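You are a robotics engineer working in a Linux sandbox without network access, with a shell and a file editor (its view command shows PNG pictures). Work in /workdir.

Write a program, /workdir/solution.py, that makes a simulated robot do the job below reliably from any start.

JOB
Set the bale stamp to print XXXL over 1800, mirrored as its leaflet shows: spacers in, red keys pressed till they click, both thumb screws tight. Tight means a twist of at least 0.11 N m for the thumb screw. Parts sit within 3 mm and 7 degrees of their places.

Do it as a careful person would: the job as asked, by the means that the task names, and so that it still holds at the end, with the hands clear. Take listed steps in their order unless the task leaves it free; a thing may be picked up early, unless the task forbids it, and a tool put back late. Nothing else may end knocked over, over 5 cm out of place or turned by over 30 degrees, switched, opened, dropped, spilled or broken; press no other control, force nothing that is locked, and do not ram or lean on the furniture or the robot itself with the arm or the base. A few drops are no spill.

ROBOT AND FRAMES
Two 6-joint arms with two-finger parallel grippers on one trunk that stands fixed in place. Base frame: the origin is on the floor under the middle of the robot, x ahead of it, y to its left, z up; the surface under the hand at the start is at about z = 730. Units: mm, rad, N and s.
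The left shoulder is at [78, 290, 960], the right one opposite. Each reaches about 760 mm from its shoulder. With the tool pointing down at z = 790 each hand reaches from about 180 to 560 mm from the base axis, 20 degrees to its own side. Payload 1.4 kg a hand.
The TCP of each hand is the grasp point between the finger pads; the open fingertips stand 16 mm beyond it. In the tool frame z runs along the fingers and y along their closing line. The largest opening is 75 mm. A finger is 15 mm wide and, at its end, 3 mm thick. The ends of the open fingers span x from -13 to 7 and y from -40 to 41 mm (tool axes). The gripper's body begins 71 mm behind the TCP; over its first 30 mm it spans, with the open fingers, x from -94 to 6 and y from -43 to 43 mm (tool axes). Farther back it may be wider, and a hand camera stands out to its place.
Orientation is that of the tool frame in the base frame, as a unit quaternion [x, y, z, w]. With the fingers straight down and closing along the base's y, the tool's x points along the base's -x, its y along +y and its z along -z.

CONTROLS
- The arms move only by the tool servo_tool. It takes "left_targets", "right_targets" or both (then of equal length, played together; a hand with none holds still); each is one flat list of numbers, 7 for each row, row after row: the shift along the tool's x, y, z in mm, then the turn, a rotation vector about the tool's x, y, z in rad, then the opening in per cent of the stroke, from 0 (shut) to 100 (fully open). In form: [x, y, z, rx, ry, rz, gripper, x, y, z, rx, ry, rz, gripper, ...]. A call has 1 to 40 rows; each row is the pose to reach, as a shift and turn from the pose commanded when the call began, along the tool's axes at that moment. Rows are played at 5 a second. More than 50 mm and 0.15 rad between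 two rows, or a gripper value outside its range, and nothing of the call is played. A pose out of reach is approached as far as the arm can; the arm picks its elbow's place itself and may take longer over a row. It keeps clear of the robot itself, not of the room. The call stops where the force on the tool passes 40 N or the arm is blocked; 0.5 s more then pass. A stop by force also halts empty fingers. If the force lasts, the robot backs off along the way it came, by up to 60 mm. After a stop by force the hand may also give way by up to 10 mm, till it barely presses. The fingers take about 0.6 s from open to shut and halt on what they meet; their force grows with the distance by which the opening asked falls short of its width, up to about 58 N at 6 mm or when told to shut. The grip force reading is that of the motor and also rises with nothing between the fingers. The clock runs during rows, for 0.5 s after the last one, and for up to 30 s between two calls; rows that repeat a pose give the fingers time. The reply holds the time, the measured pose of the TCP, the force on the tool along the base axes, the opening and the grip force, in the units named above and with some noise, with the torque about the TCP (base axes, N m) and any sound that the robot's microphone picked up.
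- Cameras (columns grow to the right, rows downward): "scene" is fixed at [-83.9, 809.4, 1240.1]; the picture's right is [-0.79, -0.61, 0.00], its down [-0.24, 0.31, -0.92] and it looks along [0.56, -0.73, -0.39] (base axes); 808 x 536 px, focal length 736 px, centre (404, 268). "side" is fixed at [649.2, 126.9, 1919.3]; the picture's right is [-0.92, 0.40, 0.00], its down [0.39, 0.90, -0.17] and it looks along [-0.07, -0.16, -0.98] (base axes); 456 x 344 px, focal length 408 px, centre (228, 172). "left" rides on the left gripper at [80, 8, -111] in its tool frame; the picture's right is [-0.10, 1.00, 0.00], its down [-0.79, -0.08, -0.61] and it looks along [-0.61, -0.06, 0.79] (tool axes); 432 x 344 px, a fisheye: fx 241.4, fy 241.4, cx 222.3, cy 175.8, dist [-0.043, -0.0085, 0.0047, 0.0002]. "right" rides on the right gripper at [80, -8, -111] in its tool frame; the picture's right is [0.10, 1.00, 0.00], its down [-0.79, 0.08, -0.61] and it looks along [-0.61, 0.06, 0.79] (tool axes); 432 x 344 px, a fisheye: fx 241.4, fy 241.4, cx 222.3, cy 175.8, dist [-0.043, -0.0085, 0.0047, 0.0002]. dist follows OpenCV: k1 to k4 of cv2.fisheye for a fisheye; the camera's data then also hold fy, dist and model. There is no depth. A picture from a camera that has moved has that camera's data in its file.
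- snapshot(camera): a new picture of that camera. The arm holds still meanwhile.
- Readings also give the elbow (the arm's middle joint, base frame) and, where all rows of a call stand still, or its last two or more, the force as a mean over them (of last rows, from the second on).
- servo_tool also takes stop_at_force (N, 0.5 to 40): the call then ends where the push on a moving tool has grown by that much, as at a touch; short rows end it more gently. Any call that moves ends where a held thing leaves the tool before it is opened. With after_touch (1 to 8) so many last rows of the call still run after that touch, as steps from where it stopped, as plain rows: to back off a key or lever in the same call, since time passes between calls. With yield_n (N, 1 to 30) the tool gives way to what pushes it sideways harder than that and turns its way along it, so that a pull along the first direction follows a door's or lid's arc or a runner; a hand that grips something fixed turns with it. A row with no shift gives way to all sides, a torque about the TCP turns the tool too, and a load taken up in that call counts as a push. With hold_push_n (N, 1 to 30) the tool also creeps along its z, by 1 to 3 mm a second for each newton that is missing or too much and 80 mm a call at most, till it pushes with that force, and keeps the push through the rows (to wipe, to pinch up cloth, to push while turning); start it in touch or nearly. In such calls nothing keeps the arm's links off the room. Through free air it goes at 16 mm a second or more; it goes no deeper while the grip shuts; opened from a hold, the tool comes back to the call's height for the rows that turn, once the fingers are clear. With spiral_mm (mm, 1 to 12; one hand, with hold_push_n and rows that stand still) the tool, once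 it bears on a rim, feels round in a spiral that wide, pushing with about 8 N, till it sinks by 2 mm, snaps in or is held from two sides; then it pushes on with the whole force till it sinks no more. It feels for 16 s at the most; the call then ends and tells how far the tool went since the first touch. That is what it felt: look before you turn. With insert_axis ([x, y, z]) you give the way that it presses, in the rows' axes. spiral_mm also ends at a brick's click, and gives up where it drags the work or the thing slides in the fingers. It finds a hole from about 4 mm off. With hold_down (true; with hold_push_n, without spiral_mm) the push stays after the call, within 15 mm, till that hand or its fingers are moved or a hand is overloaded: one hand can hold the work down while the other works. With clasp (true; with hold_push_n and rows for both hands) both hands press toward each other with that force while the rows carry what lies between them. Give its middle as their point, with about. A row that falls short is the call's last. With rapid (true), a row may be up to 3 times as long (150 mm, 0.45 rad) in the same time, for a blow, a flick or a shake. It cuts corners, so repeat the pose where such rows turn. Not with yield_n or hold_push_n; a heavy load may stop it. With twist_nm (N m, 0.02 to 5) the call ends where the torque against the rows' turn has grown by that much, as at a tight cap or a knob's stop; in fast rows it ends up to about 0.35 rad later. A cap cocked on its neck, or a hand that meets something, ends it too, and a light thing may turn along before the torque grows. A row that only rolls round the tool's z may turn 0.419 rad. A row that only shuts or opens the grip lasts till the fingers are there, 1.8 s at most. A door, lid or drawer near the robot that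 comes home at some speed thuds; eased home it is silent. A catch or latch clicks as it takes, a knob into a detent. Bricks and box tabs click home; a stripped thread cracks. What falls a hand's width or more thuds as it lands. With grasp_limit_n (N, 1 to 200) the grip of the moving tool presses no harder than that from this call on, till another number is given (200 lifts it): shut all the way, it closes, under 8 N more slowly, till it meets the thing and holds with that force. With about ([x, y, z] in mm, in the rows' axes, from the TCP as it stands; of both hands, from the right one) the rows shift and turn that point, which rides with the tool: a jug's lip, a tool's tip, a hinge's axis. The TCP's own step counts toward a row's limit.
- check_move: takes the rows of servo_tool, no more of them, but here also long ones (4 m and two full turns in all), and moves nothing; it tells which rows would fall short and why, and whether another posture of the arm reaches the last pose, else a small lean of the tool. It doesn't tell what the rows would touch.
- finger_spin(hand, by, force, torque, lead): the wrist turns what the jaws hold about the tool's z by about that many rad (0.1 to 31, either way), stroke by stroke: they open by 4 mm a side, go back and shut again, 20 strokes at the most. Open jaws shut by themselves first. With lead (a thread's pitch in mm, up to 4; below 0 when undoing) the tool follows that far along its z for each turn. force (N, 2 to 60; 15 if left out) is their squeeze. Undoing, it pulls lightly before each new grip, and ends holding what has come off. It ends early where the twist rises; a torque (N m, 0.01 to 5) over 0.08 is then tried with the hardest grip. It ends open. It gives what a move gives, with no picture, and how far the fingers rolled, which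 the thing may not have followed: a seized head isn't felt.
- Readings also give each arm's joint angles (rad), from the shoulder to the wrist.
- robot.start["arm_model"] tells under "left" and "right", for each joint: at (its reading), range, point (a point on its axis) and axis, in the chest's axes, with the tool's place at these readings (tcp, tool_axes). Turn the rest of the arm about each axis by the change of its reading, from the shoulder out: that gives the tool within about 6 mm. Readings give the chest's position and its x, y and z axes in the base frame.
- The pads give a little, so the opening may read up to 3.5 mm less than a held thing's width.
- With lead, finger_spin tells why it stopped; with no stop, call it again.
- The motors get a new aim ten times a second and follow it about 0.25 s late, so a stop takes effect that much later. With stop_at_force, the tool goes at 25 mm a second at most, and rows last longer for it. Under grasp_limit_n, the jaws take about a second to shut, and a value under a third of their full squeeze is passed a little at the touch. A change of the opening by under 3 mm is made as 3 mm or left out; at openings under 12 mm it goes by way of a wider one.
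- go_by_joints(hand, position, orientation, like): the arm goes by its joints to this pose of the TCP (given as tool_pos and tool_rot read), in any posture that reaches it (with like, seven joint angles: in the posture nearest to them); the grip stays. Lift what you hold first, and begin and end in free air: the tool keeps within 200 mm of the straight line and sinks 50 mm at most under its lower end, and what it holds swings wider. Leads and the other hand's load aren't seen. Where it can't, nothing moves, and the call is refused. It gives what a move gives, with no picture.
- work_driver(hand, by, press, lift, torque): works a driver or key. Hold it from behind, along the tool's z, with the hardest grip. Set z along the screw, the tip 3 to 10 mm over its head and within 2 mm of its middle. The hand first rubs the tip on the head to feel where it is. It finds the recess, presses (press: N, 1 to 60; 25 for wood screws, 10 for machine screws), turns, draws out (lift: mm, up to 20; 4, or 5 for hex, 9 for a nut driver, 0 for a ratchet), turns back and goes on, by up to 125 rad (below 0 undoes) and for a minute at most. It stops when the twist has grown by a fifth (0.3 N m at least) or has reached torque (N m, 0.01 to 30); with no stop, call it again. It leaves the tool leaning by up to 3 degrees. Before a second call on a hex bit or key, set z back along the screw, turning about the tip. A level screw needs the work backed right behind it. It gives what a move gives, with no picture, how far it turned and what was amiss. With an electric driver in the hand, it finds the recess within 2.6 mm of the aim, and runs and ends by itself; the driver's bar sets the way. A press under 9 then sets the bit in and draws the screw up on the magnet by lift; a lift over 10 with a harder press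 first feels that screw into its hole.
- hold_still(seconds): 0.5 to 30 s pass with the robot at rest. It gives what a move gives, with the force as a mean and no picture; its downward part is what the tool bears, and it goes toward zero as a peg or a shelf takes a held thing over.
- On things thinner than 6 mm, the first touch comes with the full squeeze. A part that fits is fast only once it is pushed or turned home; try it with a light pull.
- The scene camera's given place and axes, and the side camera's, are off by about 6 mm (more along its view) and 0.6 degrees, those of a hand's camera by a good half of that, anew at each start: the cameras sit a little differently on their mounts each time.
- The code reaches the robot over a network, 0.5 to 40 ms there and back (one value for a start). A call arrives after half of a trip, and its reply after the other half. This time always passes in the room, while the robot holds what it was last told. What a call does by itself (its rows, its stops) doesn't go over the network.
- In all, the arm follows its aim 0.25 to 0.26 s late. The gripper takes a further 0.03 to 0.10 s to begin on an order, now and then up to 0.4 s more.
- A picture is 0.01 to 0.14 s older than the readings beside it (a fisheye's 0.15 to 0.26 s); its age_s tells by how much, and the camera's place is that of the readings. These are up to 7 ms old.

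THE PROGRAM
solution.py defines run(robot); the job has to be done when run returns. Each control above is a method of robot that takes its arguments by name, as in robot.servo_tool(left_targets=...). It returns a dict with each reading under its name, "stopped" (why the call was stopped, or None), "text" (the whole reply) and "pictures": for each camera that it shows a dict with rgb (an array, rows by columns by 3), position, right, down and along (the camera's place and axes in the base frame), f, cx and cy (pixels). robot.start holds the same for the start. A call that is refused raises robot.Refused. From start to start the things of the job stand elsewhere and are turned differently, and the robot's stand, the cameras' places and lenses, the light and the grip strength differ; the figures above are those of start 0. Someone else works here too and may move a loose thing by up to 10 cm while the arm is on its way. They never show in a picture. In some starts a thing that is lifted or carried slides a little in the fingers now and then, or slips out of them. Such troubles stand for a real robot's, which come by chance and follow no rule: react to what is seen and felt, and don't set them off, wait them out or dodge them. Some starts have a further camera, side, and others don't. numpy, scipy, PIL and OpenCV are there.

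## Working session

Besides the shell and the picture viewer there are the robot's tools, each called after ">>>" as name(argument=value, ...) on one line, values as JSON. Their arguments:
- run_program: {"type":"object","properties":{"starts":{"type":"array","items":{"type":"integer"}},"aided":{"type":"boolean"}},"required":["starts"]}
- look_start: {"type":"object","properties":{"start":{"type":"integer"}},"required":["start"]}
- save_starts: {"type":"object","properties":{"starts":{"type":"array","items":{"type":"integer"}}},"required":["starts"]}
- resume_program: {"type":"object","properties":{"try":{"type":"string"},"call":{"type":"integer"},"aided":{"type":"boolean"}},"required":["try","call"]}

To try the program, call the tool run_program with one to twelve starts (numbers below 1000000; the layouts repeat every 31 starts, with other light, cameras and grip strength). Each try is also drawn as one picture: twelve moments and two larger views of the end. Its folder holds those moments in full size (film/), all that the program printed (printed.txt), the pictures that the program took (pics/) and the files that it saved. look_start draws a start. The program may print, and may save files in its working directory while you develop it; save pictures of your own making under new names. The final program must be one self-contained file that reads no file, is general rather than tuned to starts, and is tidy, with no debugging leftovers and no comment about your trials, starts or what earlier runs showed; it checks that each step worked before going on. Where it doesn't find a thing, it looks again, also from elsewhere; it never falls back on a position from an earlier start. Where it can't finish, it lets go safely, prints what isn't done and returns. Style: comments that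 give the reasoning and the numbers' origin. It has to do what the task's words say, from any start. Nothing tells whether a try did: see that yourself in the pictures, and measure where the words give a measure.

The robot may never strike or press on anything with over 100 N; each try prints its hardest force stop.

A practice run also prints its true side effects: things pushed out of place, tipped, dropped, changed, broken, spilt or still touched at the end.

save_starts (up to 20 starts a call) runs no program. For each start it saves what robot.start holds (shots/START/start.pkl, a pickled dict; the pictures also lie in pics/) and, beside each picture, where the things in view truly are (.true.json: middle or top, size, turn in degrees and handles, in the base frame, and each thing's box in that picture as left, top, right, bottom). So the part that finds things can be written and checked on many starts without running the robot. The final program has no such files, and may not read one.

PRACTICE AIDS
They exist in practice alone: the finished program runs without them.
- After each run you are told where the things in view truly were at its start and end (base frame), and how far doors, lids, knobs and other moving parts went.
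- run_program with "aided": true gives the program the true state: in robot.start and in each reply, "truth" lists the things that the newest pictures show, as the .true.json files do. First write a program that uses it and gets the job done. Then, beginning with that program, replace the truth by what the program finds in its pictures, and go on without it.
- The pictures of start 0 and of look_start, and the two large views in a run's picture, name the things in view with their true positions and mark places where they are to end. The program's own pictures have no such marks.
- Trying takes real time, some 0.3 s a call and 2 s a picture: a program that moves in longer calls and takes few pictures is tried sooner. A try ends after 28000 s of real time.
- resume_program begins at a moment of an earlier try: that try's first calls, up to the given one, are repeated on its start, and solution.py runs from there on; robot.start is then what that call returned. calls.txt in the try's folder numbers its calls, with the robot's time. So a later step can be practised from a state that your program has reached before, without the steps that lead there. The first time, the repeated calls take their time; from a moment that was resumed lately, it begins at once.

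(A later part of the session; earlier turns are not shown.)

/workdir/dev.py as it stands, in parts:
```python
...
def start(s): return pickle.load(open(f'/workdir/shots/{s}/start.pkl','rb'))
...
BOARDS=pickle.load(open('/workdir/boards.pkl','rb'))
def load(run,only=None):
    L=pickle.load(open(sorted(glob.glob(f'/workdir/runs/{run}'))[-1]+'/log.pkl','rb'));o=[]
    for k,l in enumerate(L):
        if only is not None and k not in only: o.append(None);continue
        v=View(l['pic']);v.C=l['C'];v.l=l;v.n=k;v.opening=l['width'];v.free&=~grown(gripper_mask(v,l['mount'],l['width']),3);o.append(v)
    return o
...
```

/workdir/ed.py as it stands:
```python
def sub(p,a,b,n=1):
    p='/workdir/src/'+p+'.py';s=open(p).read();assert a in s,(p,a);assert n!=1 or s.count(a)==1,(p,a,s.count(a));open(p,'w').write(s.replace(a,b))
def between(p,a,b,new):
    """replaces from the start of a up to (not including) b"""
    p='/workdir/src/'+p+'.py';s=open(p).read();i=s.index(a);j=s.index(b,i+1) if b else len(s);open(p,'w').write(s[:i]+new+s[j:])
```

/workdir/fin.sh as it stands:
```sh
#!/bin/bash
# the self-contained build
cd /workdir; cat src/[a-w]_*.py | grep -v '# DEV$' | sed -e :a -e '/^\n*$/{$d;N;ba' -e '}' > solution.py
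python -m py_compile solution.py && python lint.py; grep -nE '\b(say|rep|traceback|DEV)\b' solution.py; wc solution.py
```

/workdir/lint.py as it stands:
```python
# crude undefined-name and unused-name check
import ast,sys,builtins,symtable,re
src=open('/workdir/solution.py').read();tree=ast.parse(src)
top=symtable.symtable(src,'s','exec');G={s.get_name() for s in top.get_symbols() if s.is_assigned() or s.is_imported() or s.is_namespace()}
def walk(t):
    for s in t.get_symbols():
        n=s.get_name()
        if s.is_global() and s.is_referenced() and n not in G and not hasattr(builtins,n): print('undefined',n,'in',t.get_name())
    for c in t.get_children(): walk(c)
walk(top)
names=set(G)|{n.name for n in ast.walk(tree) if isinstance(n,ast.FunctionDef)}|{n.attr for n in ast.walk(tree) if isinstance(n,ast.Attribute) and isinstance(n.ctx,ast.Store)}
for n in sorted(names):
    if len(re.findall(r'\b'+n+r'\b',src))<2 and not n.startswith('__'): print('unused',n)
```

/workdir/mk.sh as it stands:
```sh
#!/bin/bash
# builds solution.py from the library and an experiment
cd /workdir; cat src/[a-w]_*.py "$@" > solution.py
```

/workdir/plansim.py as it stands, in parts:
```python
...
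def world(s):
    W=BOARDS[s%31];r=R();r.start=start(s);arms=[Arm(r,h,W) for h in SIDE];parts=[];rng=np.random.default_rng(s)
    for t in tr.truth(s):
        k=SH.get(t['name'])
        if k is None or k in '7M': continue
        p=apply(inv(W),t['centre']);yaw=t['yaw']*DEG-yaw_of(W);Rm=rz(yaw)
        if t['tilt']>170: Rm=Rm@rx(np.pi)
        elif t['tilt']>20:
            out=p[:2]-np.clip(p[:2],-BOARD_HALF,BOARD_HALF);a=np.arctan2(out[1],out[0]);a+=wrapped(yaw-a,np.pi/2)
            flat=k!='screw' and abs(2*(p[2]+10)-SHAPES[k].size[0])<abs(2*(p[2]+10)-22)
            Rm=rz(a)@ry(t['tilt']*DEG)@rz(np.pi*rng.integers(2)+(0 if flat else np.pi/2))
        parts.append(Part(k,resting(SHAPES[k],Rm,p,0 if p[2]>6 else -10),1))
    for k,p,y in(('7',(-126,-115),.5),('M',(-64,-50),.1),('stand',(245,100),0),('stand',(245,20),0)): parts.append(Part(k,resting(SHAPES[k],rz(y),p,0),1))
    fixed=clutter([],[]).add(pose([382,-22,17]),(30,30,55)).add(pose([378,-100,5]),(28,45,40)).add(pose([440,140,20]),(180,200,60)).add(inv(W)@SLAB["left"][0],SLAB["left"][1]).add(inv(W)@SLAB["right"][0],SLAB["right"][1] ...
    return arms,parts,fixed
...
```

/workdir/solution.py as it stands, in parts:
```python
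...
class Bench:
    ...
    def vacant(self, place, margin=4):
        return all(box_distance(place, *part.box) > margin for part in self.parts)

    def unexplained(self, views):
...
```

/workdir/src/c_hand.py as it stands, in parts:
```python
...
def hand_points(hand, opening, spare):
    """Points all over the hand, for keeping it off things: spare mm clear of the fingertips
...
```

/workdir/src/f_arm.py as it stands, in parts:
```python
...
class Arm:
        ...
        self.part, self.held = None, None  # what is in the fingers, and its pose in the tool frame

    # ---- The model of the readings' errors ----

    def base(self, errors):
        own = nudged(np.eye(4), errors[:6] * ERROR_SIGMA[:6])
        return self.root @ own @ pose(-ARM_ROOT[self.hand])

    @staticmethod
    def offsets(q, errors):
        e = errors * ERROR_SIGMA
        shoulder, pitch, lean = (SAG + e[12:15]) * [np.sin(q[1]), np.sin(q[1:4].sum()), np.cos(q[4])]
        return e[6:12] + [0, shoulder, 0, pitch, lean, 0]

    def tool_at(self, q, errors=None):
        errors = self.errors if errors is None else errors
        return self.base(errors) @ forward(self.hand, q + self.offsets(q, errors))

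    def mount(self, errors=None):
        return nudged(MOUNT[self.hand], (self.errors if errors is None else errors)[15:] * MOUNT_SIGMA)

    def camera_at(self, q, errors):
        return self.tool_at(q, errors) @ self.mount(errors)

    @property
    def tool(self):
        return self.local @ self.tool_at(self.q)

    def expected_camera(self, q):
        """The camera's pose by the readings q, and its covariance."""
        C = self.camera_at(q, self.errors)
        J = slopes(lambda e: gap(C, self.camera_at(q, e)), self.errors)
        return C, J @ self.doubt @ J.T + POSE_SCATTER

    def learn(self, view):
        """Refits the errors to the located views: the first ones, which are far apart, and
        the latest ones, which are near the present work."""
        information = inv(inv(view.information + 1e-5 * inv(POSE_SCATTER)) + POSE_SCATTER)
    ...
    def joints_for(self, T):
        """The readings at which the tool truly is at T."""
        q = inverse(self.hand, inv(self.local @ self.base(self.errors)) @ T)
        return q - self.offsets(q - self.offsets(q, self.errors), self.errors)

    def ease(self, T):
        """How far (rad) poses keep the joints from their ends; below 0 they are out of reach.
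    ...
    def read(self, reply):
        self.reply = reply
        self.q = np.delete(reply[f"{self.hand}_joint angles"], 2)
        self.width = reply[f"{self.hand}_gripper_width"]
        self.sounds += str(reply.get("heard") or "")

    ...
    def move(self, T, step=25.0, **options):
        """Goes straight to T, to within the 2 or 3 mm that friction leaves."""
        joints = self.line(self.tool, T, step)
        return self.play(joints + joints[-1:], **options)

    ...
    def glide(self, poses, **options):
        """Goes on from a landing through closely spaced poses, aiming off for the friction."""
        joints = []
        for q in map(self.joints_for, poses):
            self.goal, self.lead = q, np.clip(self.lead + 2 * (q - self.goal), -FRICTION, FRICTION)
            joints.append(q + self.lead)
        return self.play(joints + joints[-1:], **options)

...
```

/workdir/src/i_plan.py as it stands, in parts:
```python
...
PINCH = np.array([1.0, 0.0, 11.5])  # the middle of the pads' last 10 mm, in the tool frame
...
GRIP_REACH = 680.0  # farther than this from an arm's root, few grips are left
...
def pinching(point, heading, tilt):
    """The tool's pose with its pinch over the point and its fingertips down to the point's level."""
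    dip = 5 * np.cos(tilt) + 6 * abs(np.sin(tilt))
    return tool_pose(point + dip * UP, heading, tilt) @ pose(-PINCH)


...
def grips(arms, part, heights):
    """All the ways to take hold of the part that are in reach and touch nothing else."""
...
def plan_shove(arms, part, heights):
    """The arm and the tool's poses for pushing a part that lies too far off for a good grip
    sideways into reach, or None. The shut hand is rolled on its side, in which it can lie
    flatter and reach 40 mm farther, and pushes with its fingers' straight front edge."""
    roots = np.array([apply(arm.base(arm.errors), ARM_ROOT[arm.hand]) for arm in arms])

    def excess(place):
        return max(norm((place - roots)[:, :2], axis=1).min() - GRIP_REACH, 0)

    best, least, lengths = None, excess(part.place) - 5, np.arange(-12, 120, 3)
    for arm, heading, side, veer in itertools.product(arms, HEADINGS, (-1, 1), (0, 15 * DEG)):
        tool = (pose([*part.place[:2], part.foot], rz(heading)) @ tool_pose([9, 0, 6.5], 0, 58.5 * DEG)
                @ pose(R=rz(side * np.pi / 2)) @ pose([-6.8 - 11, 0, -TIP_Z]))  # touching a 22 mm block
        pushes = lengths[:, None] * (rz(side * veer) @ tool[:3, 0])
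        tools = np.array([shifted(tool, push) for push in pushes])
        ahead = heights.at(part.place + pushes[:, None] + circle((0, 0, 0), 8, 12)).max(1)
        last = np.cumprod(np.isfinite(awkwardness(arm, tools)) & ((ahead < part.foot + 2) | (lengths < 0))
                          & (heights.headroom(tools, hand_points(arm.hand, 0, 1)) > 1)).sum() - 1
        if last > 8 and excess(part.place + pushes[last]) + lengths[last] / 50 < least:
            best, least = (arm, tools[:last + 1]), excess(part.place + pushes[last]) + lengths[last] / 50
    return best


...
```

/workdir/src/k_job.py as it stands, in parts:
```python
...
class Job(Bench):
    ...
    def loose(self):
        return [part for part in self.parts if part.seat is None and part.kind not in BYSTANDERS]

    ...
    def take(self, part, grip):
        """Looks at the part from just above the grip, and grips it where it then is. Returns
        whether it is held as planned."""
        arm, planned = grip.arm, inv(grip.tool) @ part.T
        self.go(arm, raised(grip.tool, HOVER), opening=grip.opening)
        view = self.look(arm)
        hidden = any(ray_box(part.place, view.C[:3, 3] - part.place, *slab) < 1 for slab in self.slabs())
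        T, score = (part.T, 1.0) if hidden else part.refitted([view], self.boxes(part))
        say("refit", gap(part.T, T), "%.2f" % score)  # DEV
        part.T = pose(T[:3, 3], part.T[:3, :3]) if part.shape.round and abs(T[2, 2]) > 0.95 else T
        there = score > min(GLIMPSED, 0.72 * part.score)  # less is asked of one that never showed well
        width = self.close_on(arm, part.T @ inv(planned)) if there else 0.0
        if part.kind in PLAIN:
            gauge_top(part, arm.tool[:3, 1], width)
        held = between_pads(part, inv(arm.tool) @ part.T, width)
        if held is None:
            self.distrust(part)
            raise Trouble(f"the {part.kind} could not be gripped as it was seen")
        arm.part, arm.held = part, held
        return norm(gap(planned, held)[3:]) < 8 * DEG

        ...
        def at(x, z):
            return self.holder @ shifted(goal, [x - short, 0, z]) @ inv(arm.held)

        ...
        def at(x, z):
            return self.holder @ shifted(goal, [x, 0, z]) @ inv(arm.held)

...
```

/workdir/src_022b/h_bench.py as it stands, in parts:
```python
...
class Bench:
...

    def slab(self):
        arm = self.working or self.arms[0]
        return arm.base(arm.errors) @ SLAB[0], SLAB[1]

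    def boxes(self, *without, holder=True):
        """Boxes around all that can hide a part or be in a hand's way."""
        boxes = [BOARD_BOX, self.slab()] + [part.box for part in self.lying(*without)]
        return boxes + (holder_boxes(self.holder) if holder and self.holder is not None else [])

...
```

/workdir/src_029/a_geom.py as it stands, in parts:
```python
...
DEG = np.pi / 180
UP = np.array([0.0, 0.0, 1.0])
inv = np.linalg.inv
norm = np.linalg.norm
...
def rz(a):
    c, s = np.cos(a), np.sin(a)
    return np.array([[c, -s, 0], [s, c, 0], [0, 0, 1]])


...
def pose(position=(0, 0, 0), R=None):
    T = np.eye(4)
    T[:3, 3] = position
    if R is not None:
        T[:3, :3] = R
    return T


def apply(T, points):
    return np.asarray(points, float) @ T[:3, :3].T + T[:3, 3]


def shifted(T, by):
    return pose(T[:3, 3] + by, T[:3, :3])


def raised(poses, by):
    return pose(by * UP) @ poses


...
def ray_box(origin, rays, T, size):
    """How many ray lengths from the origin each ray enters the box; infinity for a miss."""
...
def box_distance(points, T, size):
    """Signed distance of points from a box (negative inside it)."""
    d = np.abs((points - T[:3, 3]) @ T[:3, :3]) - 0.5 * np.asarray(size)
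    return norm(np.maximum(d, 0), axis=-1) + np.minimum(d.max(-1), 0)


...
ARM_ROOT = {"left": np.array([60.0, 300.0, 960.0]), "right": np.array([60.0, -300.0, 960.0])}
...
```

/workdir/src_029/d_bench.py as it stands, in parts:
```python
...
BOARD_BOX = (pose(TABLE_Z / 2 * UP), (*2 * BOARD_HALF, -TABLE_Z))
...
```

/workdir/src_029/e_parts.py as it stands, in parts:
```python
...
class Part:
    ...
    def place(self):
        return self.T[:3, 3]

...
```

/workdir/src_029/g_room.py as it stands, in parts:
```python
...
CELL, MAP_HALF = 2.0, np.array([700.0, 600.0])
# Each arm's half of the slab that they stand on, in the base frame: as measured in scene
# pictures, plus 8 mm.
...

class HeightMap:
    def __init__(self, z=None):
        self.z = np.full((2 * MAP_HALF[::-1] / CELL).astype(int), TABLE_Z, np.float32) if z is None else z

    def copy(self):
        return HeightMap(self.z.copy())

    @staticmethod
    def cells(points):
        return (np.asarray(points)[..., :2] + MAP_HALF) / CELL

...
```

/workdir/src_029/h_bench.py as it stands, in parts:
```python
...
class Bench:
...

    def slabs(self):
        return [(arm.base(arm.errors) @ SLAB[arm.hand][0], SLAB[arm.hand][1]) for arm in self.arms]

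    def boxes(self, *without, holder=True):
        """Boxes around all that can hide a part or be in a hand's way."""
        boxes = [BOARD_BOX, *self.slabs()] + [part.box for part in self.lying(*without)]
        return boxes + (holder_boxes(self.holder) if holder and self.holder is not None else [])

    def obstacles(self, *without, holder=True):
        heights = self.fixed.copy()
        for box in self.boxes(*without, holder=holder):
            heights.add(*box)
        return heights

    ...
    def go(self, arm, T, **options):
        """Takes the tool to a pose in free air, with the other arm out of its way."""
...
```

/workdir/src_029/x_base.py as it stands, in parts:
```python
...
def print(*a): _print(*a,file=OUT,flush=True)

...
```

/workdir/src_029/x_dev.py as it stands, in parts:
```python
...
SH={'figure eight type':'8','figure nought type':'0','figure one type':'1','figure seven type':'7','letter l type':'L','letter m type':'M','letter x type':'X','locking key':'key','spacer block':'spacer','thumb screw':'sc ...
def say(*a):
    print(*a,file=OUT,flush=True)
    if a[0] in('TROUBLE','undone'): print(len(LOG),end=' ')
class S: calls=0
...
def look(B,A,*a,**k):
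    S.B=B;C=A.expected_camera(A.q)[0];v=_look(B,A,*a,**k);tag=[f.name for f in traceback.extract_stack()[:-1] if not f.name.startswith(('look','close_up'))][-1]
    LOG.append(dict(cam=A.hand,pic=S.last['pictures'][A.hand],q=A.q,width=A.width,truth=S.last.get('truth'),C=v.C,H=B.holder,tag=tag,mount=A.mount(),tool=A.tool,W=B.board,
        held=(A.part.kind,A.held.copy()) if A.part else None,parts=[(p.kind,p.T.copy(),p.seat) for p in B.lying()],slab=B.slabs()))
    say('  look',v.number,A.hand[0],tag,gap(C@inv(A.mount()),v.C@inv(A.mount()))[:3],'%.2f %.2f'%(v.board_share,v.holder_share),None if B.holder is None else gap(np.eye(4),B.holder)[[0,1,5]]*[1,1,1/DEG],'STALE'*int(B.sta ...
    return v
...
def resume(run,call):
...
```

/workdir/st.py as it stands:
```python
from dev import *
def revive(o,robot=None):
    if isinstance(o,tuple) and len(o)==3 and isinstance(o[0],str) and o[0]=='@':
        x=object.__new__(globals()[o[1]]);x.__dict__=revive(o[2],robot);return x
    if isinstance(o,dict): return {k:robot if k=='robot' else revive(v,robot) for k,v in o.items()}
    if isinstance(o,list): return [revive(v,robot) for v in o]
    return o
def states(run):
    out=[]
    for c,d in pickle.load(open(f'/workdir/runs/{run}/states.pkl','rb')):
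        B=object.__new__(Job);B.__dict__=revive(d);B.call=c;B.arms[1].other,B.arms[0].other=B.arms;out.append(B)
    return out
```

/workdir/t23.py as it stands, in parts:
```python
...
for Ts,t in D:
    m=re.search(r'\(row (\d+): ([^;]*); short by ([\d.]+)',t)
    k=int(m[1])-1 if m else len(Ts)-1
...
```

```bash
cd /workdir && grep -H "transfer key" runs/0*_start17/out.txt runs/0*_start48/out.txt | cut -c1-150; cat tru.py; python tru.py 037_start48 spacer 60 61 62 63 64 65 66 67 68 69 | cut -c1-200
```

```text
runs/027_start48/out.txt:transfer key [  89.24 -178.8     1.  ] [-0.36 -0.93 -0.  ] left 2.93 False tilt -12 [ 105. -125.   11.] [-1. -0. -0.]
runs/027_start48/out.txt:transfer key [ 106.14 -125.11   11.  ] [-1.   -0.01 -0.  ] left 1.53 False tilt 50 [ 175.   -125.     11.74] [ 0.03 -0.06  1.
runs/027_start48/out.txt:transfer key [ 173.94 -122.75   11.  ] [ 0. -0.  1.] left 0.32 True tilt 12 [-19.53  57.74  19.  ] [0. 0. 1.]
runs/027_start48/out.txt:transfer key [-34.04 126.01  11.  ] [-0. -0.  1.] left 0.32 True tilt 12 [-19.01  57.87  19.  ] [0. 0. 1.]
runs/027_start48/out.txt:transfer key [-33.35 131.63  11.  ] [0. 0. 1.] left 0.45 True tilt -25 [-19.58  57.65  19.  ] [0. 0. 1.]
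runs/027_start48/out.txt:transfer key [-40.18 127.29  11.  ] [ 0. -0.  1.] left 0.54 True tilt 25 [-15.84  58.88  19.  ] [0. 0. 1.]
runs/027_start48/out.txt:transfer key [-33.84 130.71  11.  ] [0. 0. 1.] left 1.10 True tilt 50 [-15.13  59.78  19.  ] [0. 0. 1.]
runs/027_start48/out.txt:transfer key [-39.67 128.78  11.  ] [0. 0. 1.] right 1.14 True tilt 50 [-11.28  62.    19.  ] [0. 0. 1.]
runs/027_start48/out.txt:transfer key [  1.7 124.   11. ] [-0.  0.  1.] left 0.37 True tilt 12 [-10.9   61.58  19.  ] [0. 0. 1.]
runs/027_start48/out.txt:transfer key [  1.02 128.95  11.  ] [-0. -0.  1.] left 0.49 True tilt 12 [-10.76  63.11  19.  ] [0. 0. 1.]
runs/027_start48/out.txt:transfer key [  1.5  128.34  11.  ] [ 0. -0.  1.] left 0.72 True tilt -25 [-10.78  64.03  19.  ] [0. 0. 1.]
runs/027_start48/out.txt:transfer key [ -4.53 130.47  11.  ] [ 0. -0.  1.] right 0.83 True tilt 38 [-7.48 65.44 19.  ] [0. 0. 1.]
runs/037_start48/out.txt:transfer key [  90.   -178.95    0.75] [0. 0. 1.] left 0.96 True tilt -36 [-20.03  58.32  18.75] [0. 0. 1.]
from dev import *
run=sys.argv[1];L=pickle.load(open(f'runs/{run}/log.pkl','rb'));W=BOARDS[int(run.split('start')[1])%31]
for k in sys.argv[3:]:
    l=L[int(k)];print(k,l['tag'],[(SH[t['name']],apply(inv(W),t['centre']).round().tolist(),t['yaw'],t['tilt']) for t in l['truth'] if SH.get(t['name']) in sys.argv[2].split(',')])
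60 take [('spacer', [34.0, -193.0, 1.0], -104.0, 90), ('spacer', [242.0, -149.0, 10.0], 42.0, 0)]
61 carry [('spacer', [34.0, -193.0, 1.0], -104.0, 90), ('spacer', [-16.0, 58.0, 48.0], 88.0, 0)]
62 set_block [('spacer', [34.0, -193.0, 1.0], -104.0, 90), ('spacer', [-6.0, 58.0, 18.0], 88.0, 0)]
63 take [('spacer', [34.0, -193.0, 1.0], -104.0, 90), ('spacer', [-6.0, 58.0, 18.0], 88.0, 0)]
64 carry [('spacer', [-36.0, -126.0, 40.0], 180.0, 90), ('spacer', [-6.0, 58.0, 18.0], 88.0, 0)]
65 release [('spacer', [-35.0, -125.0, 11.0], 180.0, 90), ('spacer', [-6.0, 58.0, 18.0], 88.0, 0)]
66 take [('spacer', [-35.0, -125.0, 11.0], 180.0, 90), ('spacer', [-6.0, 58.0, 18.0], 88.0, 0)]
67 tour [('spacer', [-78.0, -233.0, -683.0], -98.0, 90), ('spacer', [-6.0, 58.0, 18.0], 88.0, 0)]
68 tour [('spacer', [-78.0, -233.0, -683.0], -98.0, 90), ('spacer', [-6.0, 58.0, 18.0], 88.0, 0)]
69 tour [('spacer', [-78.0, -233.0, -683.0], -98.0, 90), ('spacer', [-6.0, 58.0, 18.0], 88.0, 0)]
```

```bash
cd /workdir && cat > t60.py <<'E'
from st import *
import dev
for run in ('037_start48','037_start79','027_start48'):
  for B in states(run)[::-1]:
    ks=[p for p in B.loose() if p.kind=='key' and p.place[1]<-185 and p.place[0]>150]
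    if ks: break
  p=ks[0];print(run,B.call,p.place,p.T[:3,:3].round(2).tolist(),[apply(A.base(A.errors),ARM_ROOT[A.hand]).round() for A in B.arms])
  g=sorted(grips(B.arms,p,B.obstacles(p)),key=lambda g:g.cost)
  for x in g[:4]:
        own=x.tool[:3,:]@np.r_[PINCH,1]-p.place
        fw=np.cross(x.tool[:3,1],UP)
        print('  ',x.arm.hand,'%.2f'%x.cost,'w',x.width,'tilt %.0f'%(-np.arcsin(x.tool[2,0])/DEG),'ahead %.1f up %.1f'%(own@fw,own[2]),'head %.0f'%(np.arctan2(fw[1],fw[0])/DEG),'ease %.3f'%x.arm.ease(x.tool),x.arm.joints_for(x.tool).round(2))
  H=B.obstacles(p)
  for A in B.arms:
    out=[]
    for h,t in itertools.product(np.arange(0,360,5),np.arange(-40,54,4)):
        T=pinching(np.r_[p.place[:2],p.foot+15],h*DEG,t*DEG)
        e=min(A.ease(T),A.ease(raised(T,50)))
        if e>-0.15:
            pts=hand_points(A.hand,36,1.5);w=apply(T,pts);r=w[:,2]-H.at(w)
            slab=min(box_distance(w,*s).min() for s in B.slabs())
            if r.min()>1: out.append((round(e,3),h,t,round(slab)))
    print('  ',A.hand,sorted(out)[::-1][:6])
E
python t60.py 2>&1 | sed 's/np.float64//g; s/np.int64//g' | cut -c1-250
```

```text
037_start48 880 [ 180.81 -197.29   -5.22] [[0.27, 0.8, -0.53], [-0.33, -0.44, -0.83], [-0.91, 0.4, 0.15]] [array([-200., -334.,  220.]), array([ 399., -313.,  218.])]
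   left []
   right []
037_start79 673 [ 178.11 -193.33    1.  ] [[-0.89, 0.0, -0.45], [0.45, 0.0, -0.89], [0.0, -1.0, -0.0]] [array([-200., -334.,  221.]), array([ 399., -313.,  218.])]
   left []
   right []
027_start48 1826 [ 174.52 -195.22    1.62] [[-0.91, -0.1, -0.41], [0.42, -0.1, -0.9], [0.05, -0.99, 0.13]] [array([-202., -334.,  223.]), array([ 398., -314.,  219.])]
   left []
   right []
```

```bash
cd /workdir && cat > t61.py <<'E'
from st import *
import re,glob
for f in sorted(glob.glob('runs/0[23]*/out.txt')):
    t=open(f).read();run=f.split('/')[1]
    for m in re.finditer(r'TROUBLE a part slipped[^\n]*\n(?:.*\n)*?step at call (\d+)\n(?:.*\n)*?  look (\d+)',t):
        c=int(m.group(1));pre=re.findall(r'\ntransfer ([^\n]*)',t[:m.start()])[-1]
        try: B=[b for b in states(run) if b.call==c][0]
        except Exception as e: continue
        A=[a for a in B.arms if a.hand==B.working.hand][0]
        L=pickle.load(open(f'runs/{run}/log.pkl','rb'));W=BOARDS[int(run.split('start')[1])%31];k=int(m.group(2))
        if k>=len(L): continue
        kind=pre.split()[0]
        get=lambda l:[tuple(apply(inv(W),t['centre']).round()) for t in l['truth'] if SH.get(t['name'])==kind]
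        new=[p for p in get(L[k]) if min([norm(np.subtract(p,q)) for q in get(L[k-1])]+[99])>3]
        print(run,re.sub(' +',' ',pre)[:32],A.tool[:3,3].round(),np.array(new),re.findall(r'row (\d+)',t[m.start()-200:m.start()]))
E
python t61.py
```

```text
022_start0 screw [177.54 42.31 11. ] [ 0. 0 [251. -72.  46.] [[ 223. -102.   11.]] ['5']
022_start17 1 [-227.9 -150.19 12. ] [0. 0. 1 [-101.  -35.   98.] [[-128.  -70.    7.]] ['19']
022_start28 screw [152. 208.79 1. ] [ 0. 0.  [155. 193.  71.] [[180. 175.  -2.]] ['7']
025_start35 X [-273.25 65.32 12. ] [0. 0. 1. [-176.  102.   80.] [[-247.   84.   12.]] ['8']
025_start35 X [-243.98 -74.83 12. ] [0. 0. 1 [-6. 85. 84.] [[-84.  89.  18.]] ['16']
025_start42 0 [-354.59 -78.29 1. ] [-0.79 0. [-278.  -74.   58.] [[-260.  -73.   12.]] ['36']
025_start48 wide [-176.31 -194.85 1. ] [ 0.  [-233. -131.   63.] [] ['1']
026_start44 1 [-244.69 -57.9 12. ] [0. 0. 1. [-161.   -3.   74.] [] ['8']
026_start44 screw [ 70.7 -25.91 11. ] [-0. 0 [84. 60. 75.] [[108.  76.  12.]] ['11']
027_start48 8 [-245.13 -124.48 10. ] [-0.87  [-245. -126.   59.] [[-243. -130.   10.]] ['11']
027_start48 key [-34.04 126.01 11. ] [-0. -0 [-38. 108.  75.] [[-32. 131.  11.]] ['5']
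037_start48 spacer [ -35.49 -124.5 11. ] [-1 [ -77. -105.   74.] [[ -78. -233. -683.]] ['16']
037_start71 spacer [ 87.41 197.09 -2. ] [-0. [ 69. 168.  70.] [[ 88. 149.   8.]] ['8']
```

```bash
cd /workdir && grep -n "slabs()\|SLAB" src/[a-k]_*.py; grep -B1 -m1 "TROUBLE" runs/037_start79/out.txt; python - <<'E'
from ed import *
between('g_room',"# Each arm's half of the slab","\n\nclass HeightMap",'''# The slab that the arms stand on, from midway between their roots: as measured in scene
# pictures, plus 8 mm.
SLAB = pose([-60, 0, -137]), (360, 880, 80)
''')
between('h_bench','    def slabs(self):','    def boxes(self','''    def slab(self):
        left, right = (arm.true_root for arm in self.arms)
        x, y, _ = left - right
        return pose((left + right) / 2, rz(np.arctan2(-x, y))) @ SLAB[0], SLAB[1]

''')
sub('h_bench','[BOARD_BOX, *self.slabs()]','[BOARD_BOX, self.slab()]')
sub('k_job','hidden = any(ray_box(part.place, view.C[:3, 3] - part.place, *slab) < 1 for slab in self.slabs())','hidden = ray_box(part.place, view.C[:3, 3] - part.place, *self.slab()) < 1')
sub('f_arm','''    @staticmethod
    def offsets(''','''    @property
    def true_root(self):
        return apply(self.base(self.errors), ARM_ROOT[self.hand])

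    @staticmethod
    def offsets(''')
sub('i_plan','''    roots = np.array([apply(arm.base(arm.errors), ARM_ROOT[arm.hand]) for arm in arms])

    def excess(place):
        return max(norm((place - roots)[:, :2], axis=1).min() - GRIP_REACH, 0)
''','''    def excess(place):
        return max(min(norm((place - arm.true_root)[:2]) for arm in arms) - GRIP_REACH, 0)
''')
E
grep -n "SLAB\|slab" src/[a-k]_*.py | cut -c1-160
```

```text
src/g_room.py:9:SLAB = {hand: (pose([0, -220 * s, 823]), (360, 440, 80)) for hand, s in SIDE.items()}
src/h_bench.py:38:        return [(arm.base(arm.errors) @ SLAB[arm.hand][0], SLAB[arm.hand][1]) for arm in self.arms]
src/h_bench.py:42:        boxes = [BOARD_BOX, *self.slabs()] + [part.box for part in self.lying(*without)]
src/h_bench.py:153:            for slab in self.slabs():
src/k_job.py:214:        hidden = any(ray_box(part.place, view.C[:3, 3] - part.place, *slab) < 1 for slab in self.slabs())
step at call 293
TROUBLE the key cannot be gripped where it lies 
src/g_room.py:7:# The slab that the arms stand on, from midway between their roots: as measured in scene
src/g_room.py:9:SLAB = pose([-60, 0, -137]), (360, 880, 80)
src/h_bench.py:37:    def slab(self):
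src/h_bench.py:40:        return pose((left + right) / 2, rz(np.arctan2(-x, y))) @ SLAB[0], SLAB[1]
src/h_bench.py:44:        boxes = [BOARD_BOX, self.slab()] + [part.box for part in self.lying(*without)]
src/h_bench.py:155:            for slab in self.slabs():
src/h_bench.py:156:                usable &= ray_box(target, eyes - target, *slab) > 1
src/i_plan.py:72:    # Where the slab would hide the part from the hovering camera, it has to be gripped blind.
src/k_job.py:214:        hidden = ray_box(part.place, view.C[:3, 3] - part.place, *self.slab()) < 1
```

```bash
cd /workdir && python - <<'E'
from ed import *
sub('h_bench','''            for slab in self.slabs():
                usable &= ray_box(target, eyes - target, *slab) > 1
''','''            usable &= ray_box(target, eyes - target, *self.slab()) > 1
''')
E
sed -i 's/.add(inv(W)@SLAB\["left"\]\[0\],SLAB\["left"\]\[1\]).add(inv(W)@SLAB\["right"\]\[0\],SLAB\["right"\]\[1\])/.add(inv(W)@pose([60,0,960])@SLAB[0],SLAB[1])/' plansim.py
cat > src/y.py <<'E'
resume('037_start79',293)
def _run(robot):
    B=Job(robot,0);S,size=B.slab()
    for A,x,hd in ((B.arms[0],178,63),(B.arms[1],178,118),(B.arms[0],-100,80)):
        front=apply(S,[180,50-x,0]);out=S[:3,0]
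        T=pinching(front+40*out,hd*DEG,-36*DEG)
        say('arm',A.hand,front,A.ease(T),A.ease(shifted(T,-40*out)))
        if A.ease(shifted(T,-40*out))<0: continue
        B.go(A,T,opening=0);B.look(A)
        pts=hand_points(A.hand,0,0)
        for d in range(15,58,3):
            A.glide([shifted(T,-d*out)])
            near=apply(inv(S)@A.tool,pts)[:,0].min()
            say('d',d,'%.1f'%near,A.reply[A.hand+'_contact_force'],A.reply['stopped'],A.reply['text'][:90] if 'short' in A.reply['text'] else '')
            if A.reply['stopped'] or A.reply[A.hand+'_contact_force'][0]>9: break
        A.move(T)
E
./mk.sh src/x_dev.py src/y.py
```

```text
(no output)
```

>>> resume_program(try="037_start79", call=293, aided=true)

```text
start 79: the program crashed; ended at 813 s after 3 calls; force stops 0; side effects: none; picture: runs/038_start79/film.png
truly, at the start (base frame, mm): letter x type middle [531.0, 151.0, 752.0], turned -115.0 degrees; letter x type middle [390.0, 397.0, 752.0], turned -35.0 degrees; letter x type middle [369.0, 346.0, 752.0], turned 8.0 degrees; letter l type middle [318.0, 451.0, 741.0], turned 179.0 degrees; spacer block middle [192.0, 66.0, 741.0], turned -104.0 degrees; figure one type middle [235.0, 327.0, 752.0], turned 79.0 degrees; figure eight type middle [190.0, 277.0, 740.0], turned -31.0 degrees; figure nought type middle [473.0, 226.0, 752.0], turned 101.0 degrees; figure nought type middle [494.0, 374.0, 752.0], turned -42.0 degrees; spacer block middle [236.0, -142.0, 750.0], turned 42.0 degrees; locking key middle [192.0, -78.0, 741.0], turned -112.0 degrees; locking key middle [206.0, 10.0, 741.0], turned 70.0 degrees; thumb screw middle [301.0, 50.0, 751.0], turned -60.0 degrees; thumb screw middle [561.0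, -26.0, 741.0], turned -178.0 degrees; figure seven type middle [270.0, 226.0, 752.0], turned -85.0 degrees; blue work board middle [385.0, 100.0, 742.0], turned -90.0 degrees
truly, at the end (base frame, mm): letter x type middle [442.0, 67.0, 760.0], turned 89.0 degrees; letter x type middle [443.0, 47.0, 760.0], turned -91.0 degrees; letter x type middle [442.0, 27.0, 760.0], turned -90.0 degrees; letter l type middle [443.0, 86.0, 760.0], turned -90.0 degrees; spacer block middle [387.0, 103.0, 758.0], turned -91.0 degrees; figure one type middle [386.0, 25.0, 760.0], turned -90.0 degrees; figure eight type middle [386.0, 42.0, 760.0], turned -90.0 degrees; figure nought type middle [387.0, 85.0, 760.0], turned 90.0 degrees; figure nought type middle [386.0, 63.0, 760.0], turned -90.0 degrees; spacer block middle [443.0, 103.0, 758.0], turned 90.0 degrees; locking key middle [192.0, -78.0, 741.0], turned -112.0 degrees; locking key middle [443.0, 120.0, 759.0], turned 90.0 degrees; thumb screw middle [301.0, 50.0, 751.0], turned -60.0 degrees; thumb screw middle [561.0, -26.0, 741.0], turned -178.0 degrees; spare label bundle middle [285.0, -278.0, 742.0], turned -84.0 degrees; figure seven type middle [270.0, 226.0, 752.0], turned -85.0 degrees
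7 1
Traceback (most recent call last):
  File "solution.py", line 2582, in run
    try: _run(Spy(robot))
         ~~~~^^^^^^^^^^^^
  File "solution.py", line 2610, in _run
    B.go(A,T,opening=0);B.look(A)
                        ~~~~~~^^^
  File "solution.py", line 2534, in look
    held=(A.part.kind,A.held.copy()) if A.part else None,parts=[(p.kind,p.T.copy(),p.seat) for p in B.lying()],slab=B.slabs()))
                                                                                                                    ^^^^^^^
AttributeError: 'Job' object has no attribute 'slabs'. Did you mean: 'slab'?
```

```bash
cd /workdir && grep -v " tour \|look_from" runs/$(ls runs | tail -1)/out.txt | cut -c1-170 | head -70
```

```text
arm left [ 223.67 -199.16   82.85] -0.5444486773139283 -0.5306258913001922
arm right [ 223.67 -199.16   82.85] 0.16797211474296453 0.2563780138762806
```

```bash
cd /workdir && sed -i 's/slab=B.slabs()/slab=[B.slab()]/' src/x_dev.py && sed -i 's/50-x/96-x/; s/((B.arms\[0\],178,63),(B.arms\[1\],178,118),(B.arms\[0\],-100,80))/((B.arms[1],200,118),(B.arms[0],-60,70))/' src/y.py && ./mk.sh src/x_dev.py src/y.py
```

```text
(no output)
```

>>> resume_program(try="037_start79", call=293, aided=true)

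```text
start 79: the program ran to its end; ended at 851 s after 38 calls; force stops 0; side effects: none; picture: runs/039_start79/film.png
truly, at the start (base frame, mm): letter x type middle [531.0, 151.0, 752.0], turned -115.0 degrees; letter x type middle [390.0, 397.0, 752.0], turned -35.0 degrees; letter x type middle [369.0, 346.0, 752.0], turned 8.0 degrees; letter l type middle [318.0, 451.0, 741.0], turned 179.0 degrees; spacer block middle [192.0, 66.0, 741.0], turned -104.0 degrees; figure one type middle [235.0, 327.0, 752.0], turned 79.0 degrees; figure eight type middle [190.0, 277.0, 740.0], turned -31.0 degrees; figure nought type middle [473.0, 226.0, 752.0], turned 101.0 degrees; figure nought type middle [494.0, 374.0, 752.0], turned -42.0 degrees; spacer block middle [236.0, -142.0, 750.0], turned 42.0 degrees; locking key middle [192.0, -78.0, 741.0], turned -112.0 degrees; locking key middle [206.0, 10.0, 741.0], turned 70.0 degrees; thumb screw middle [301.0, 50.0, 751.0], turned -60.0 degrees; thumb screw middle [561.0, -26.0, 741.0], turned -178.0 degrees; figure seven type middle [270.0, 226.0, 752.0], turned -85.0 degrees; blue work board middle [385.0, 100.0, 742.0], turned -90.0 degrees
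truly, at the end (base frame, mm): letter x type middle [442.0, 67.0, 760.0], turned 89.0 degrees; letter x type middle [443.0, 47.0, 760.0], turned -91.0 degrees; letter x type middle [442.0, 27.0, 760.0], turned -90.0 degrees; letter l type middle [443.0, 86.0, 760.0], turned -90.0 degrees; spacer block middle [387.0, 103.0, 758.0], turned -91.0 degrees; figure one type middle [386.0, 25.0, 760.0], turned -90.0 degrees; figure eight type middle [386.0, 42.0, 760.0], turned -90.0 degrees; figure nought type middle [387.0, 85.0, 760.0], turned 90.0 degrees; figure nought type middle [386.0, 63.0, 760.0], turned -90.0 degrees; spacer block middle [443.0, 103.0, 758.0], turned 90.0 degrees; locking key middle [192.0, -78.0, 741.0], turned -112.0 degrees; locking key middle [443.0, 120.0, 759.0], turned 90.0 degrees; thumb screw middle [301.0, 50.0, 751.0], turned -60.0 degrees; thumb screw middle [561.0, -26.0, 741.0], turned -178.0 degrees; figure seven type middle [270.0, 226.0, 752.0], turned -85.0 degrees; letter m type middle [335.0, 164.0, 752.0], turned -95.0 degrees
25 1
```

```bash
cd /workdir && grep -v " tour \|look_from" runs/$(ls runs | tail -1)/out.txt | cut -c1-170 | head -70
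```

```text
arm right [ 199.68 -200.02   82.85] 0.12868311850595765 0.22089891452653526
  look 77 r _run [-0.26  0.55  0.09] 0.90 0.00 [26.88 29.78 -0.43] STALE
d 15 196.4 [0.9, 0.4, -0.4] None 
d 18 193.8 [1.2, 0.7, -0.3] None 
d 21 191.8 [0.7, 0.3, -0.7] None 
d 24 187.8 [0.7, 1.9, -0.5] None 
d 27 184.5 [2.2, 0.6, -0.6] None 
d 30 181.3 [0.8, 1.0, -0.9] None 
d 33 178.0 [1.5, 0.8, -1.2] None 
d 36 176.2 [1.9, 0.8, -0.6] None 
d 39 173.0 [2.5, 0.5, -0.2] None 
d 42 169.4 [1.1, 1.6, -0.3] None 
d 45 167.1 [1.9, 2.0, -0.7] None 
d 48 166.7 [1.4, 0.8, -1.3] None time_s: 824.2
left_tool_pos: [340.3, 371.5, 897.3]
left_tool_rot: [-0.022, 1.0, -0.006, -0
d 51 166.7 [0.8, 1.7, -0.5] None 
d 54 166.7 [1.3, 0.4, -0.4] None time_s: 825.9
left_tool_pos: [340.4, 371.5, 897.4]
left_tool_rot: [-0.022, 1.0, -0.006, -0
d 57 166.7 [1.2, 1.0, -1.6] None time_s: 826.7
left_tool_pos: [340.4, 371.6, 897.4]
left_tool_rot: [-0.022, 1.0, -0.006, -0
arm left [ -60.15 -209.31   82.85] 0.12763169239797728 0.21505455731531625
  look 78 l _run [-0.22  0.53  0.35] 0.88 0.00 [26.88 29.78 -0.43] STALE
d 15 196.6 [1.5, -0.3, -0.5] None 
d 18 192.2 [0.8, -0.9, -0.9] None 
d 21 190.4 [1.8, -0.5, 0.5] None 
d 24 187.6 [0.6, -0.8, -0.2] None 
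d 27 184.5 [1.1, -0.2, -0.9] None 
d 30 180.8 [1.3, -0.5, -1.2] None 
d 33 178.1 [0.7, -0.5, -1.0] None 
d 36 174.9 [0.9, -0.2, -0.4] None 
d 39 173.3 [0.7, -0.8, -0.3] None 
d 42 169.2 [1.1, -1.0, 0.2] None 
d 45 166.9 [0.8, 0.1, -1.7] None 
d 48 166.9 [1.5, 0.0, -1.3] None 
d 51 166.9 [1.0, -0.3, -0.6] None time_s: 848.5
left_tool_pos: [178.9, 160.9, 847.3]
left_tool_rot: [0.147, 0.931, 0.066, -0
d 54 166.9 [0.9, -0.4, -0.9] None 
d 57 166.9 [1.1, 0.2, -0.6] None time_s: 850.2
left_tool_pos: [178.9, 160.9, 847.3]
left_tool_rot: [0.147, 0.931, 0.066, -0
```

```bash
cd /workdir && python - <<'E'
from ed import *
between('g_room',"# The slab that","\n\nclass HeightMap",'''# The slab that the arms stand on, from midway between their roots. It was measured in scene
# pictures; its front is put 3 mm short of where the robot itself stops a hand.
SLAB = pose([-60, 0, -137]), (340, 880, 80)
''')
E
./mk.sh src/x_dev.py; sed -i 's/for s in B.slabs()/for s in [B.slab()]/' t60.py; python t60.py 2>&1 | sed 's/np.float64//g; s/np.int64//g' | cut -c1-200
```

```text
037_start48 880 [ 180.81 -197.29   -5.22] [[0.27, 0.8, -0.53], [-0.33, -0.44, -0.83], [-0.91, 0.4, 0.15]] [array([-200., -334.,  220.]), array([ 399., -313.,  218.])]
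   right 0.98 w 26.0 tilt -25 ahead 6.5 up 6.3 head 57 ease 0.650 [0.61 0.57 2.34 0.36 1.14 1.15]
   right 1.05 w 26.0 tilt -25 ahead 6.5 up 9.8 head 57 ease 0.650 [0.61 0.55 2.34 0.37 1.14 1.15]
   right 1.12 w 26.0 tilt -36 ahead 6.5 up 10.3 head 57 ease 0.751 [0.53 0.7  2.24 0.48 0.99 1.01]
   right 1.52 w 26.0 tilt -25 ahead 6.5 up 13.8 head 57 ease 0.650 [0.61 0.54 2.34 0.39 1.14 1.15]
   left [((0.465), (100), (-16), 2), ((0.427), (100), (-20), 4), ((0.417), (95), (-16), 2), ((0.385), (100), (-24), 9), ((0.37), (90), (-16), 2), ((0.369), (95), (-20), 4)]
   right [((0.777), (85), (-16), 2), ((0.751), (90), (-16), 2), ((0.73), (85), (-20), 4), ((0.727), (95), (-16), 2), ((0.704), (100), (-16), 2), ((0.7), (90), (-20), 4)]
037_start79 673 [ 178.11 -193.33    1.  ] [[-0.89, 0.0, -0.45], [0.45, 0.0, -0.89], [0.0, -1.0, -0.0]] [array([-200., -334.,  221.]), array([ 399., -313.,  218.])]
   right 0.19 w 14.0 tilt -25 ahead 3.5 up 4.1 head 63 ease 0.723 [0.64 0.59 2.26 0.44 1.15 1.07]
   right 0.25 w 14.0 tilt -25 ahead 6.5 up 4.1 head 63 ease 0.731 [0.63 0.59 2.26 0.45 1.16 1.06]
   right 0.26 w 14.0 tilt -25 ahead 3.5 up 7.6 head 63 ease 0.723 [0.64 0.57 2.26 0.45 1.15 1.07]
   right 0.28 w 14.0 tilt -25 ahead 0.0 up 1.1 head 63 ease 0.715 [0.65 0.59 2.27 0.42 1.15 1.08]
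   left [((0.572), (115), (-20), 8), ((0.564), (110), (-8), 2), ((0.562), (115), (-24), 10), ((0.552), (110), (-12), 4), ((0.545), (115), (-28), 11), ((0.541), (115), (-16), 6)]
   right [((0.782), (100), (-8), 2), ((0.769), (105), (-8), 2), ((0.767), (80), (-16), 9), ((0.763), (95), (-8), 2), ((0.763), (90), (-12), 4), ((0.762), (85), (-12), 4)]
027_start48 1826 [ 174.52 -195.22    1.62] [[-0.91, -0.1, -0.41], [0.42, -0.1, -0.9], [0.05, -0.99, 0.13]] [array([-202., -334.,  223.]), array([ 398., -314.,  219.])]
   right 0.15 w 15.0 tilt -25 ahead 3.5 up -0.6 head 65 ease 0.747 [0.65 0.61 2.24 0.45 1.16 1.05]
   right 0.16 w 15.0 tilt -25 ahead 3.5 up 2.4 head 65 ease 0.747 [0.65 0.6  2.24 0.46 1.16 1.05]
   right 0.23 w 15.0 tilt -25 ahead 3.5 up 5.9 head 65 ease 0.747 [0.65 0.59 2.24 0.47 1.16 1.05]
   right 0.23 w 15.0 tilt -25 ahead 6.5 up 2.4 head 65 ease 0.755 [0.64 0.61 2.23 0.47 1.16 1.04]
   left [((0.56), (110), (-12), 2), ((0.544), (110), (-16), 7), ((0.524), (110), (-20), 9), ((0.521), (105), (-12), 2), ((0.501), (110), (-24), 12), ((0.495), (105), (-16), 7)]
   right [((0.773), (80), (-16), 7), ((0.768), (90), (-12), 2), ((0.763), (85), (-12), 2), ((0.749), (95), (-12), 2), ((0.745), (85), (-16), 7), ((0.733), (80), (-12), 2)]
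```

```bash
cd /workdir && python - <<'E'
from ed import *
between('h_bench','    def slab(self):','    def boxes(self','''    def slab(self, *wanted):
        """The slab's box, with 10 mm to spare unless the fingers need that room for a wanted part."""
        left, right = (arm.true_root for arm in self.arms)
        x, y, _ = left - right
        T = pose((left + right) / 2, rz(np.arctan2(-x, y))) @ SLAB[0]
        room = min((apply(inv(T), part.place)[0] - SLAB[1][0] / 2 - 20 for part in wanted), default=10)
        return T, SLAB[1] + np.clip(room, 0, 10) * np.array([2, 0, 0])

''')
sub('h_bench','[BOARD_BOX, self.slab()]','[BOARD_BOX, self.slab(*without)]')
E
echo "resume('037_start79',293);steps(5)" > src/y.py; ./mk.sh src/x_dev.py src/y.py
```

```text
(no output)
```

>>> resume_program(try="037_start79", call=293, aided=true)

```text
start 79: the program ran to its end; ended at 1047 s after 84 calls; force stops 0; side effects: none; picture: runs/040_start79/film.png
truly, at the start (base frame, mm): letter x type middle [531.0, 151.0, 752.0], turned -115.0 degrees; letter x type middle [390.0, 397.0, 752.0], turned -35.0 degrees; letter x type middle [369.0, 346.0, 752.0], turned 8.0 degrees; letter l type middle [318.0, 451.0, 741.0], turned 179.0 degrees; spacer block middle [192.0, 66.0, 741.0], turned -104.0 degrees; figure one type middle [235.0, 327.0, 752.0], turned 79.0 degrees; figure eight type middle [190.0, 277.0, 740.0], turned -31.0 degrees; figure nought type middle [473.0, 226.0, 752.0], turned 101.0 degrees; figure nought type middle [494.0, 374.0, 752.0], turned -42.0 degrees; spacer block middle [236.0, -142.0, 750.0], turned 42.0 degrees; locking key middle [192.0, -78.0, 741.0], turned -112.0 degrees; locking key middle [206.0,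 10.0, 741.0], turned 70.0 degrees; thumb screw middle [301.0, 50.0, 751.0], turned -60.0 degrees; thumb screw middle [561.0, -26.0, 741.0], turned -178.0 degrees; figure seven type middle [270.0, 226.0, 752.0], turned -85.0 degrees; blue work board middle [385.0, 100.0, 742.0], turned -90.0 degrees
truly, at the end (base frame, mm): letter x type middle [442.0, 68.0, 760.0], turned 89.0 degrees; letter x type middle [443.0, 48.0, 760.0], turned -91.0 degrees; letter x type middle [442.0, 28.0, 760.0], turned -91.0 degrees; letter l type middle [443.0, 87.0, 760.0], turned -90.0 degrees; spacer block middle [387.0, 106.0, 758.0], turned -90.0 degrees; figure one type middle [386.0, 26.0, 760.0], turned -90.0 degrees; figure eight type middle [386.0, 44.0, 760.0], turned -90.0 degrees; figure nought type middle [387.0, 86.0, 760.0], turned 90.0 degrees; figure nought type middle [386.0, 64.0, 760.0], turned -90.0 degrees; spacer block middle [443.0, 105.0, 758.0], turned 89.0 degrees; locking key middle [387.0, 121.0, 759.0], turned -88.0 degrees; locking key middle [443.0, 121.0, 759.0], turned 90.0 degrees; thumb screw middle [415.0, 159.0, 766.0], turned -59.0 degrees; thumb screw middle [561.0, -26.0, 741.0], turned -178.0 degrees; letter m type middle [335.0, 164.0, 752.0], turned -95.0 degrees; blue work board middle [385.0, 100.0, 742.0], turned -90.0 degrees
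185 35
```

```bash
cd /workdir && grep -v " tour \|look_from\|stroke\|tighten" runs/$(ls runs | tail -1)/out.txt | cut -c1-170 | head -50
```

```text
step at call 293
  look 89 r visit [-0.19  1.7   0.24] 0.89 0.00 [26.75 29.35 -0.42] STALE
survey M(-65,-50)0.73 7(-126,-115)0.71 screw(49,-84)0.75 stand(245,101)0.78 stand(245,21)0.78 screw(125,177)0.74 key^(178,-194)0.64 seated [0, 1, 2, 3, 4, 5, 6, 7, 8, 9, 
step at call 320
transfer key [ 178.08 -194.34    1.  ] [-0.4  -0.92 -0.  ] right 2.65 False tilt -25 [ 175. -125.   11.] [ 0.97  0.26 -0.  ]
  look 90 r take [ 0.09  1.1  -0.14] 0.78 0.64 [25.42 29.98 -0.25] 
refit [0. 0. 0. 0. 0. 0.] 1.00
  shut r 908.3 at [ 180.65 -184.68   11.99] F [-0.6, 0.9, 0.7] M [-0.01, 0.04, 0.01] w 13.0
  look 91 r carry [-1.36 -0.33 -0.15] 0.62 0.85 [26.84 29.49 -0.38] 
in hand [0.00 0.56 0.56]
  down r 922.5 at [ 165.72 -128.27   22.65] F [-0.6, -1.8, 0.8] M [-0.02, -0.03, 0.0] w 13.0
  look 92 r release [-1.18 -0.53  0.03] 0.57 0.85 [26.84 29.57 -0.43] 
put [-0.56  0.59  0.    0.   -0.   -0.01] 0.71
step at call 332
transfer key [ 174.7  -125.16   11.  ] [ 0.97  0.25 -0.  ] right 1.47 False tilt -36 [ 140.   -100.     11.49] [-0.06 -0.03  1.  ]
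  look 93 r take [ 1.67 -0.22  0.13] 0.76 0.83 [26.77 29.52 -0.26] 
refit [ 0.4   0.11  0.   -0.    0.    0.02] 0.72
  shut r 946.8 at [ 182.92 -122.88   21.02] F [0.1, 0.7, 0.2] M [-0.07, 0.0, -0.01] w 13.2
  look 94 r carry [ 0.32 -0.92  0.84] 0.81 0.64 [28.01 30.01 -0.44] 
in hand [0.50 0.38 0.49]
  down r 961.9 at [148.6  -95.45  20.86] F [-1.3, 0.4, 1.0] M [-0.04, 0.01, -0.03] w 13.2
  look 95 r release [0.98 0.51 1.13] 0.88 0.62 [27.86 29.8  -0.39] 
put [-0.68  0.34  0.    0.    0.   -0.02] 0.74
step at call 345
  look 96 r over_holder [0.99 0.42 0.32] 0.84 0.57 [26.65 29.7  -0.33] 
stands 1 0.94
stands 8 0.95
stands 0 0.93
stands 0 0.94
transfer key [139.74 -99.89  10.75] [-0. -0.  1.] left 0.33 True tilt 12 [-20.33   2.13  18.75] [0. 0. 1.]
  look 97 l take [ 0.15 -0.59  0.71] 0.81 0.00 [26.65 29.7  -0.33] 
refit [ 1.62  0.67  0.   -0.   -0.    0.05] 0.72
  shut l 998.4 at [138.74 -94.77  33.48] F [0.9, -1.0, 5.5] M [0.02, 0.08, 0.0] w 21.3
  look 98 l carry [ 0.37 -0.76  0.07] 0.85 0.67 [26.73 29.73 -0.49] 
in hand [1.50 0.38 0.59]
  in [-11.56   0.27  14.14] l 1006.5 at [-37.4    2.59  54.57] F [-0.9, 0.2, 1.8] M [0.01, 0.03, 0.0] w 21.1
  slid [ 1.61 -0.67 14.12] 3 -2.0 l 1008.2 at [-24.05   1.52  54.6 ] F [-0.5, 0.5, 0.3] M [0.01, -0.01, -0.05] w 21.1
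  down [ 1.84 -2.69  0.98] l 1010.6 at [-23.83  -0.39  41.47] F [-0.9, 0.7, 10.8] M [-0.04, 0.06, -0.06] w 21.0
EVENT 1014.8 None snap
  press 9 l 1014.8 at [-29.78   0.72  39.96] F [-0.8, 0.4, 10.9] M [0.04, 0.19, -0.04] w 21.0
  look 99 l set_block [-0.28  0.17  0.19] 0.85 0.73 [26.69 29.65 -0.47] 
step at call 366
transfer screw [ 49.11 -83.76  11.  ] [0. 0. 1.] left 0.07 True tilt 12 [-59.3   30.35  25.7 ] [0. 0. 1.]
  look 100 l take [ 0.31 -0.55 -0.13] 0.83 0.58 [26.48 29.72 -0.36] 
refit [ 0.74 -0.36  0.    0.    0.    0.04] 0.55
  shut l 1033.8 at [ 48.73 -84.4   29.46] F [0.0, 0.3, 1.5] M [0.01, -0.01, 0.03] w 23.2
  look 101 l carry [ 0.4  -0.28 -0.05] 0.84 0.63 [26.64 30.05 -0.44] 
in hand [0.25 0.57 0.57]
  screw in [-0.05 -1.8   0.92] l 1041.4 at [-60.55  29.23  43.4 ] F [-0.3, 1.0, 8.4] M [0.02, 0.0, -0.04] w 23.2
  look 102 l set_screw [ 0.69 -0.56 -0.  ] 0.86 0.61 [26.1  29.86 -0.33] 
```

```bash
cd /workdir && python - <<'E'
from ed import *
sub('h_bench','''        return all(box_distance(place, *part.box) > margin for part in self.parts)
''','''        """Whether no known part lies there; a seated one may stand a few mm short of its seat."""
        return all(box_distance(place, *part.box) > margin + 4 * (part.seat is not None) for part in self.parts)
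''')
E
./fin.sh; cp -r src src_041; cp solution.py sol_041.py
```

```text
962:    # piece of an L or M, and an X like a turned X, the block's width has a say too.
  2477  16959 127376 solution.py
```

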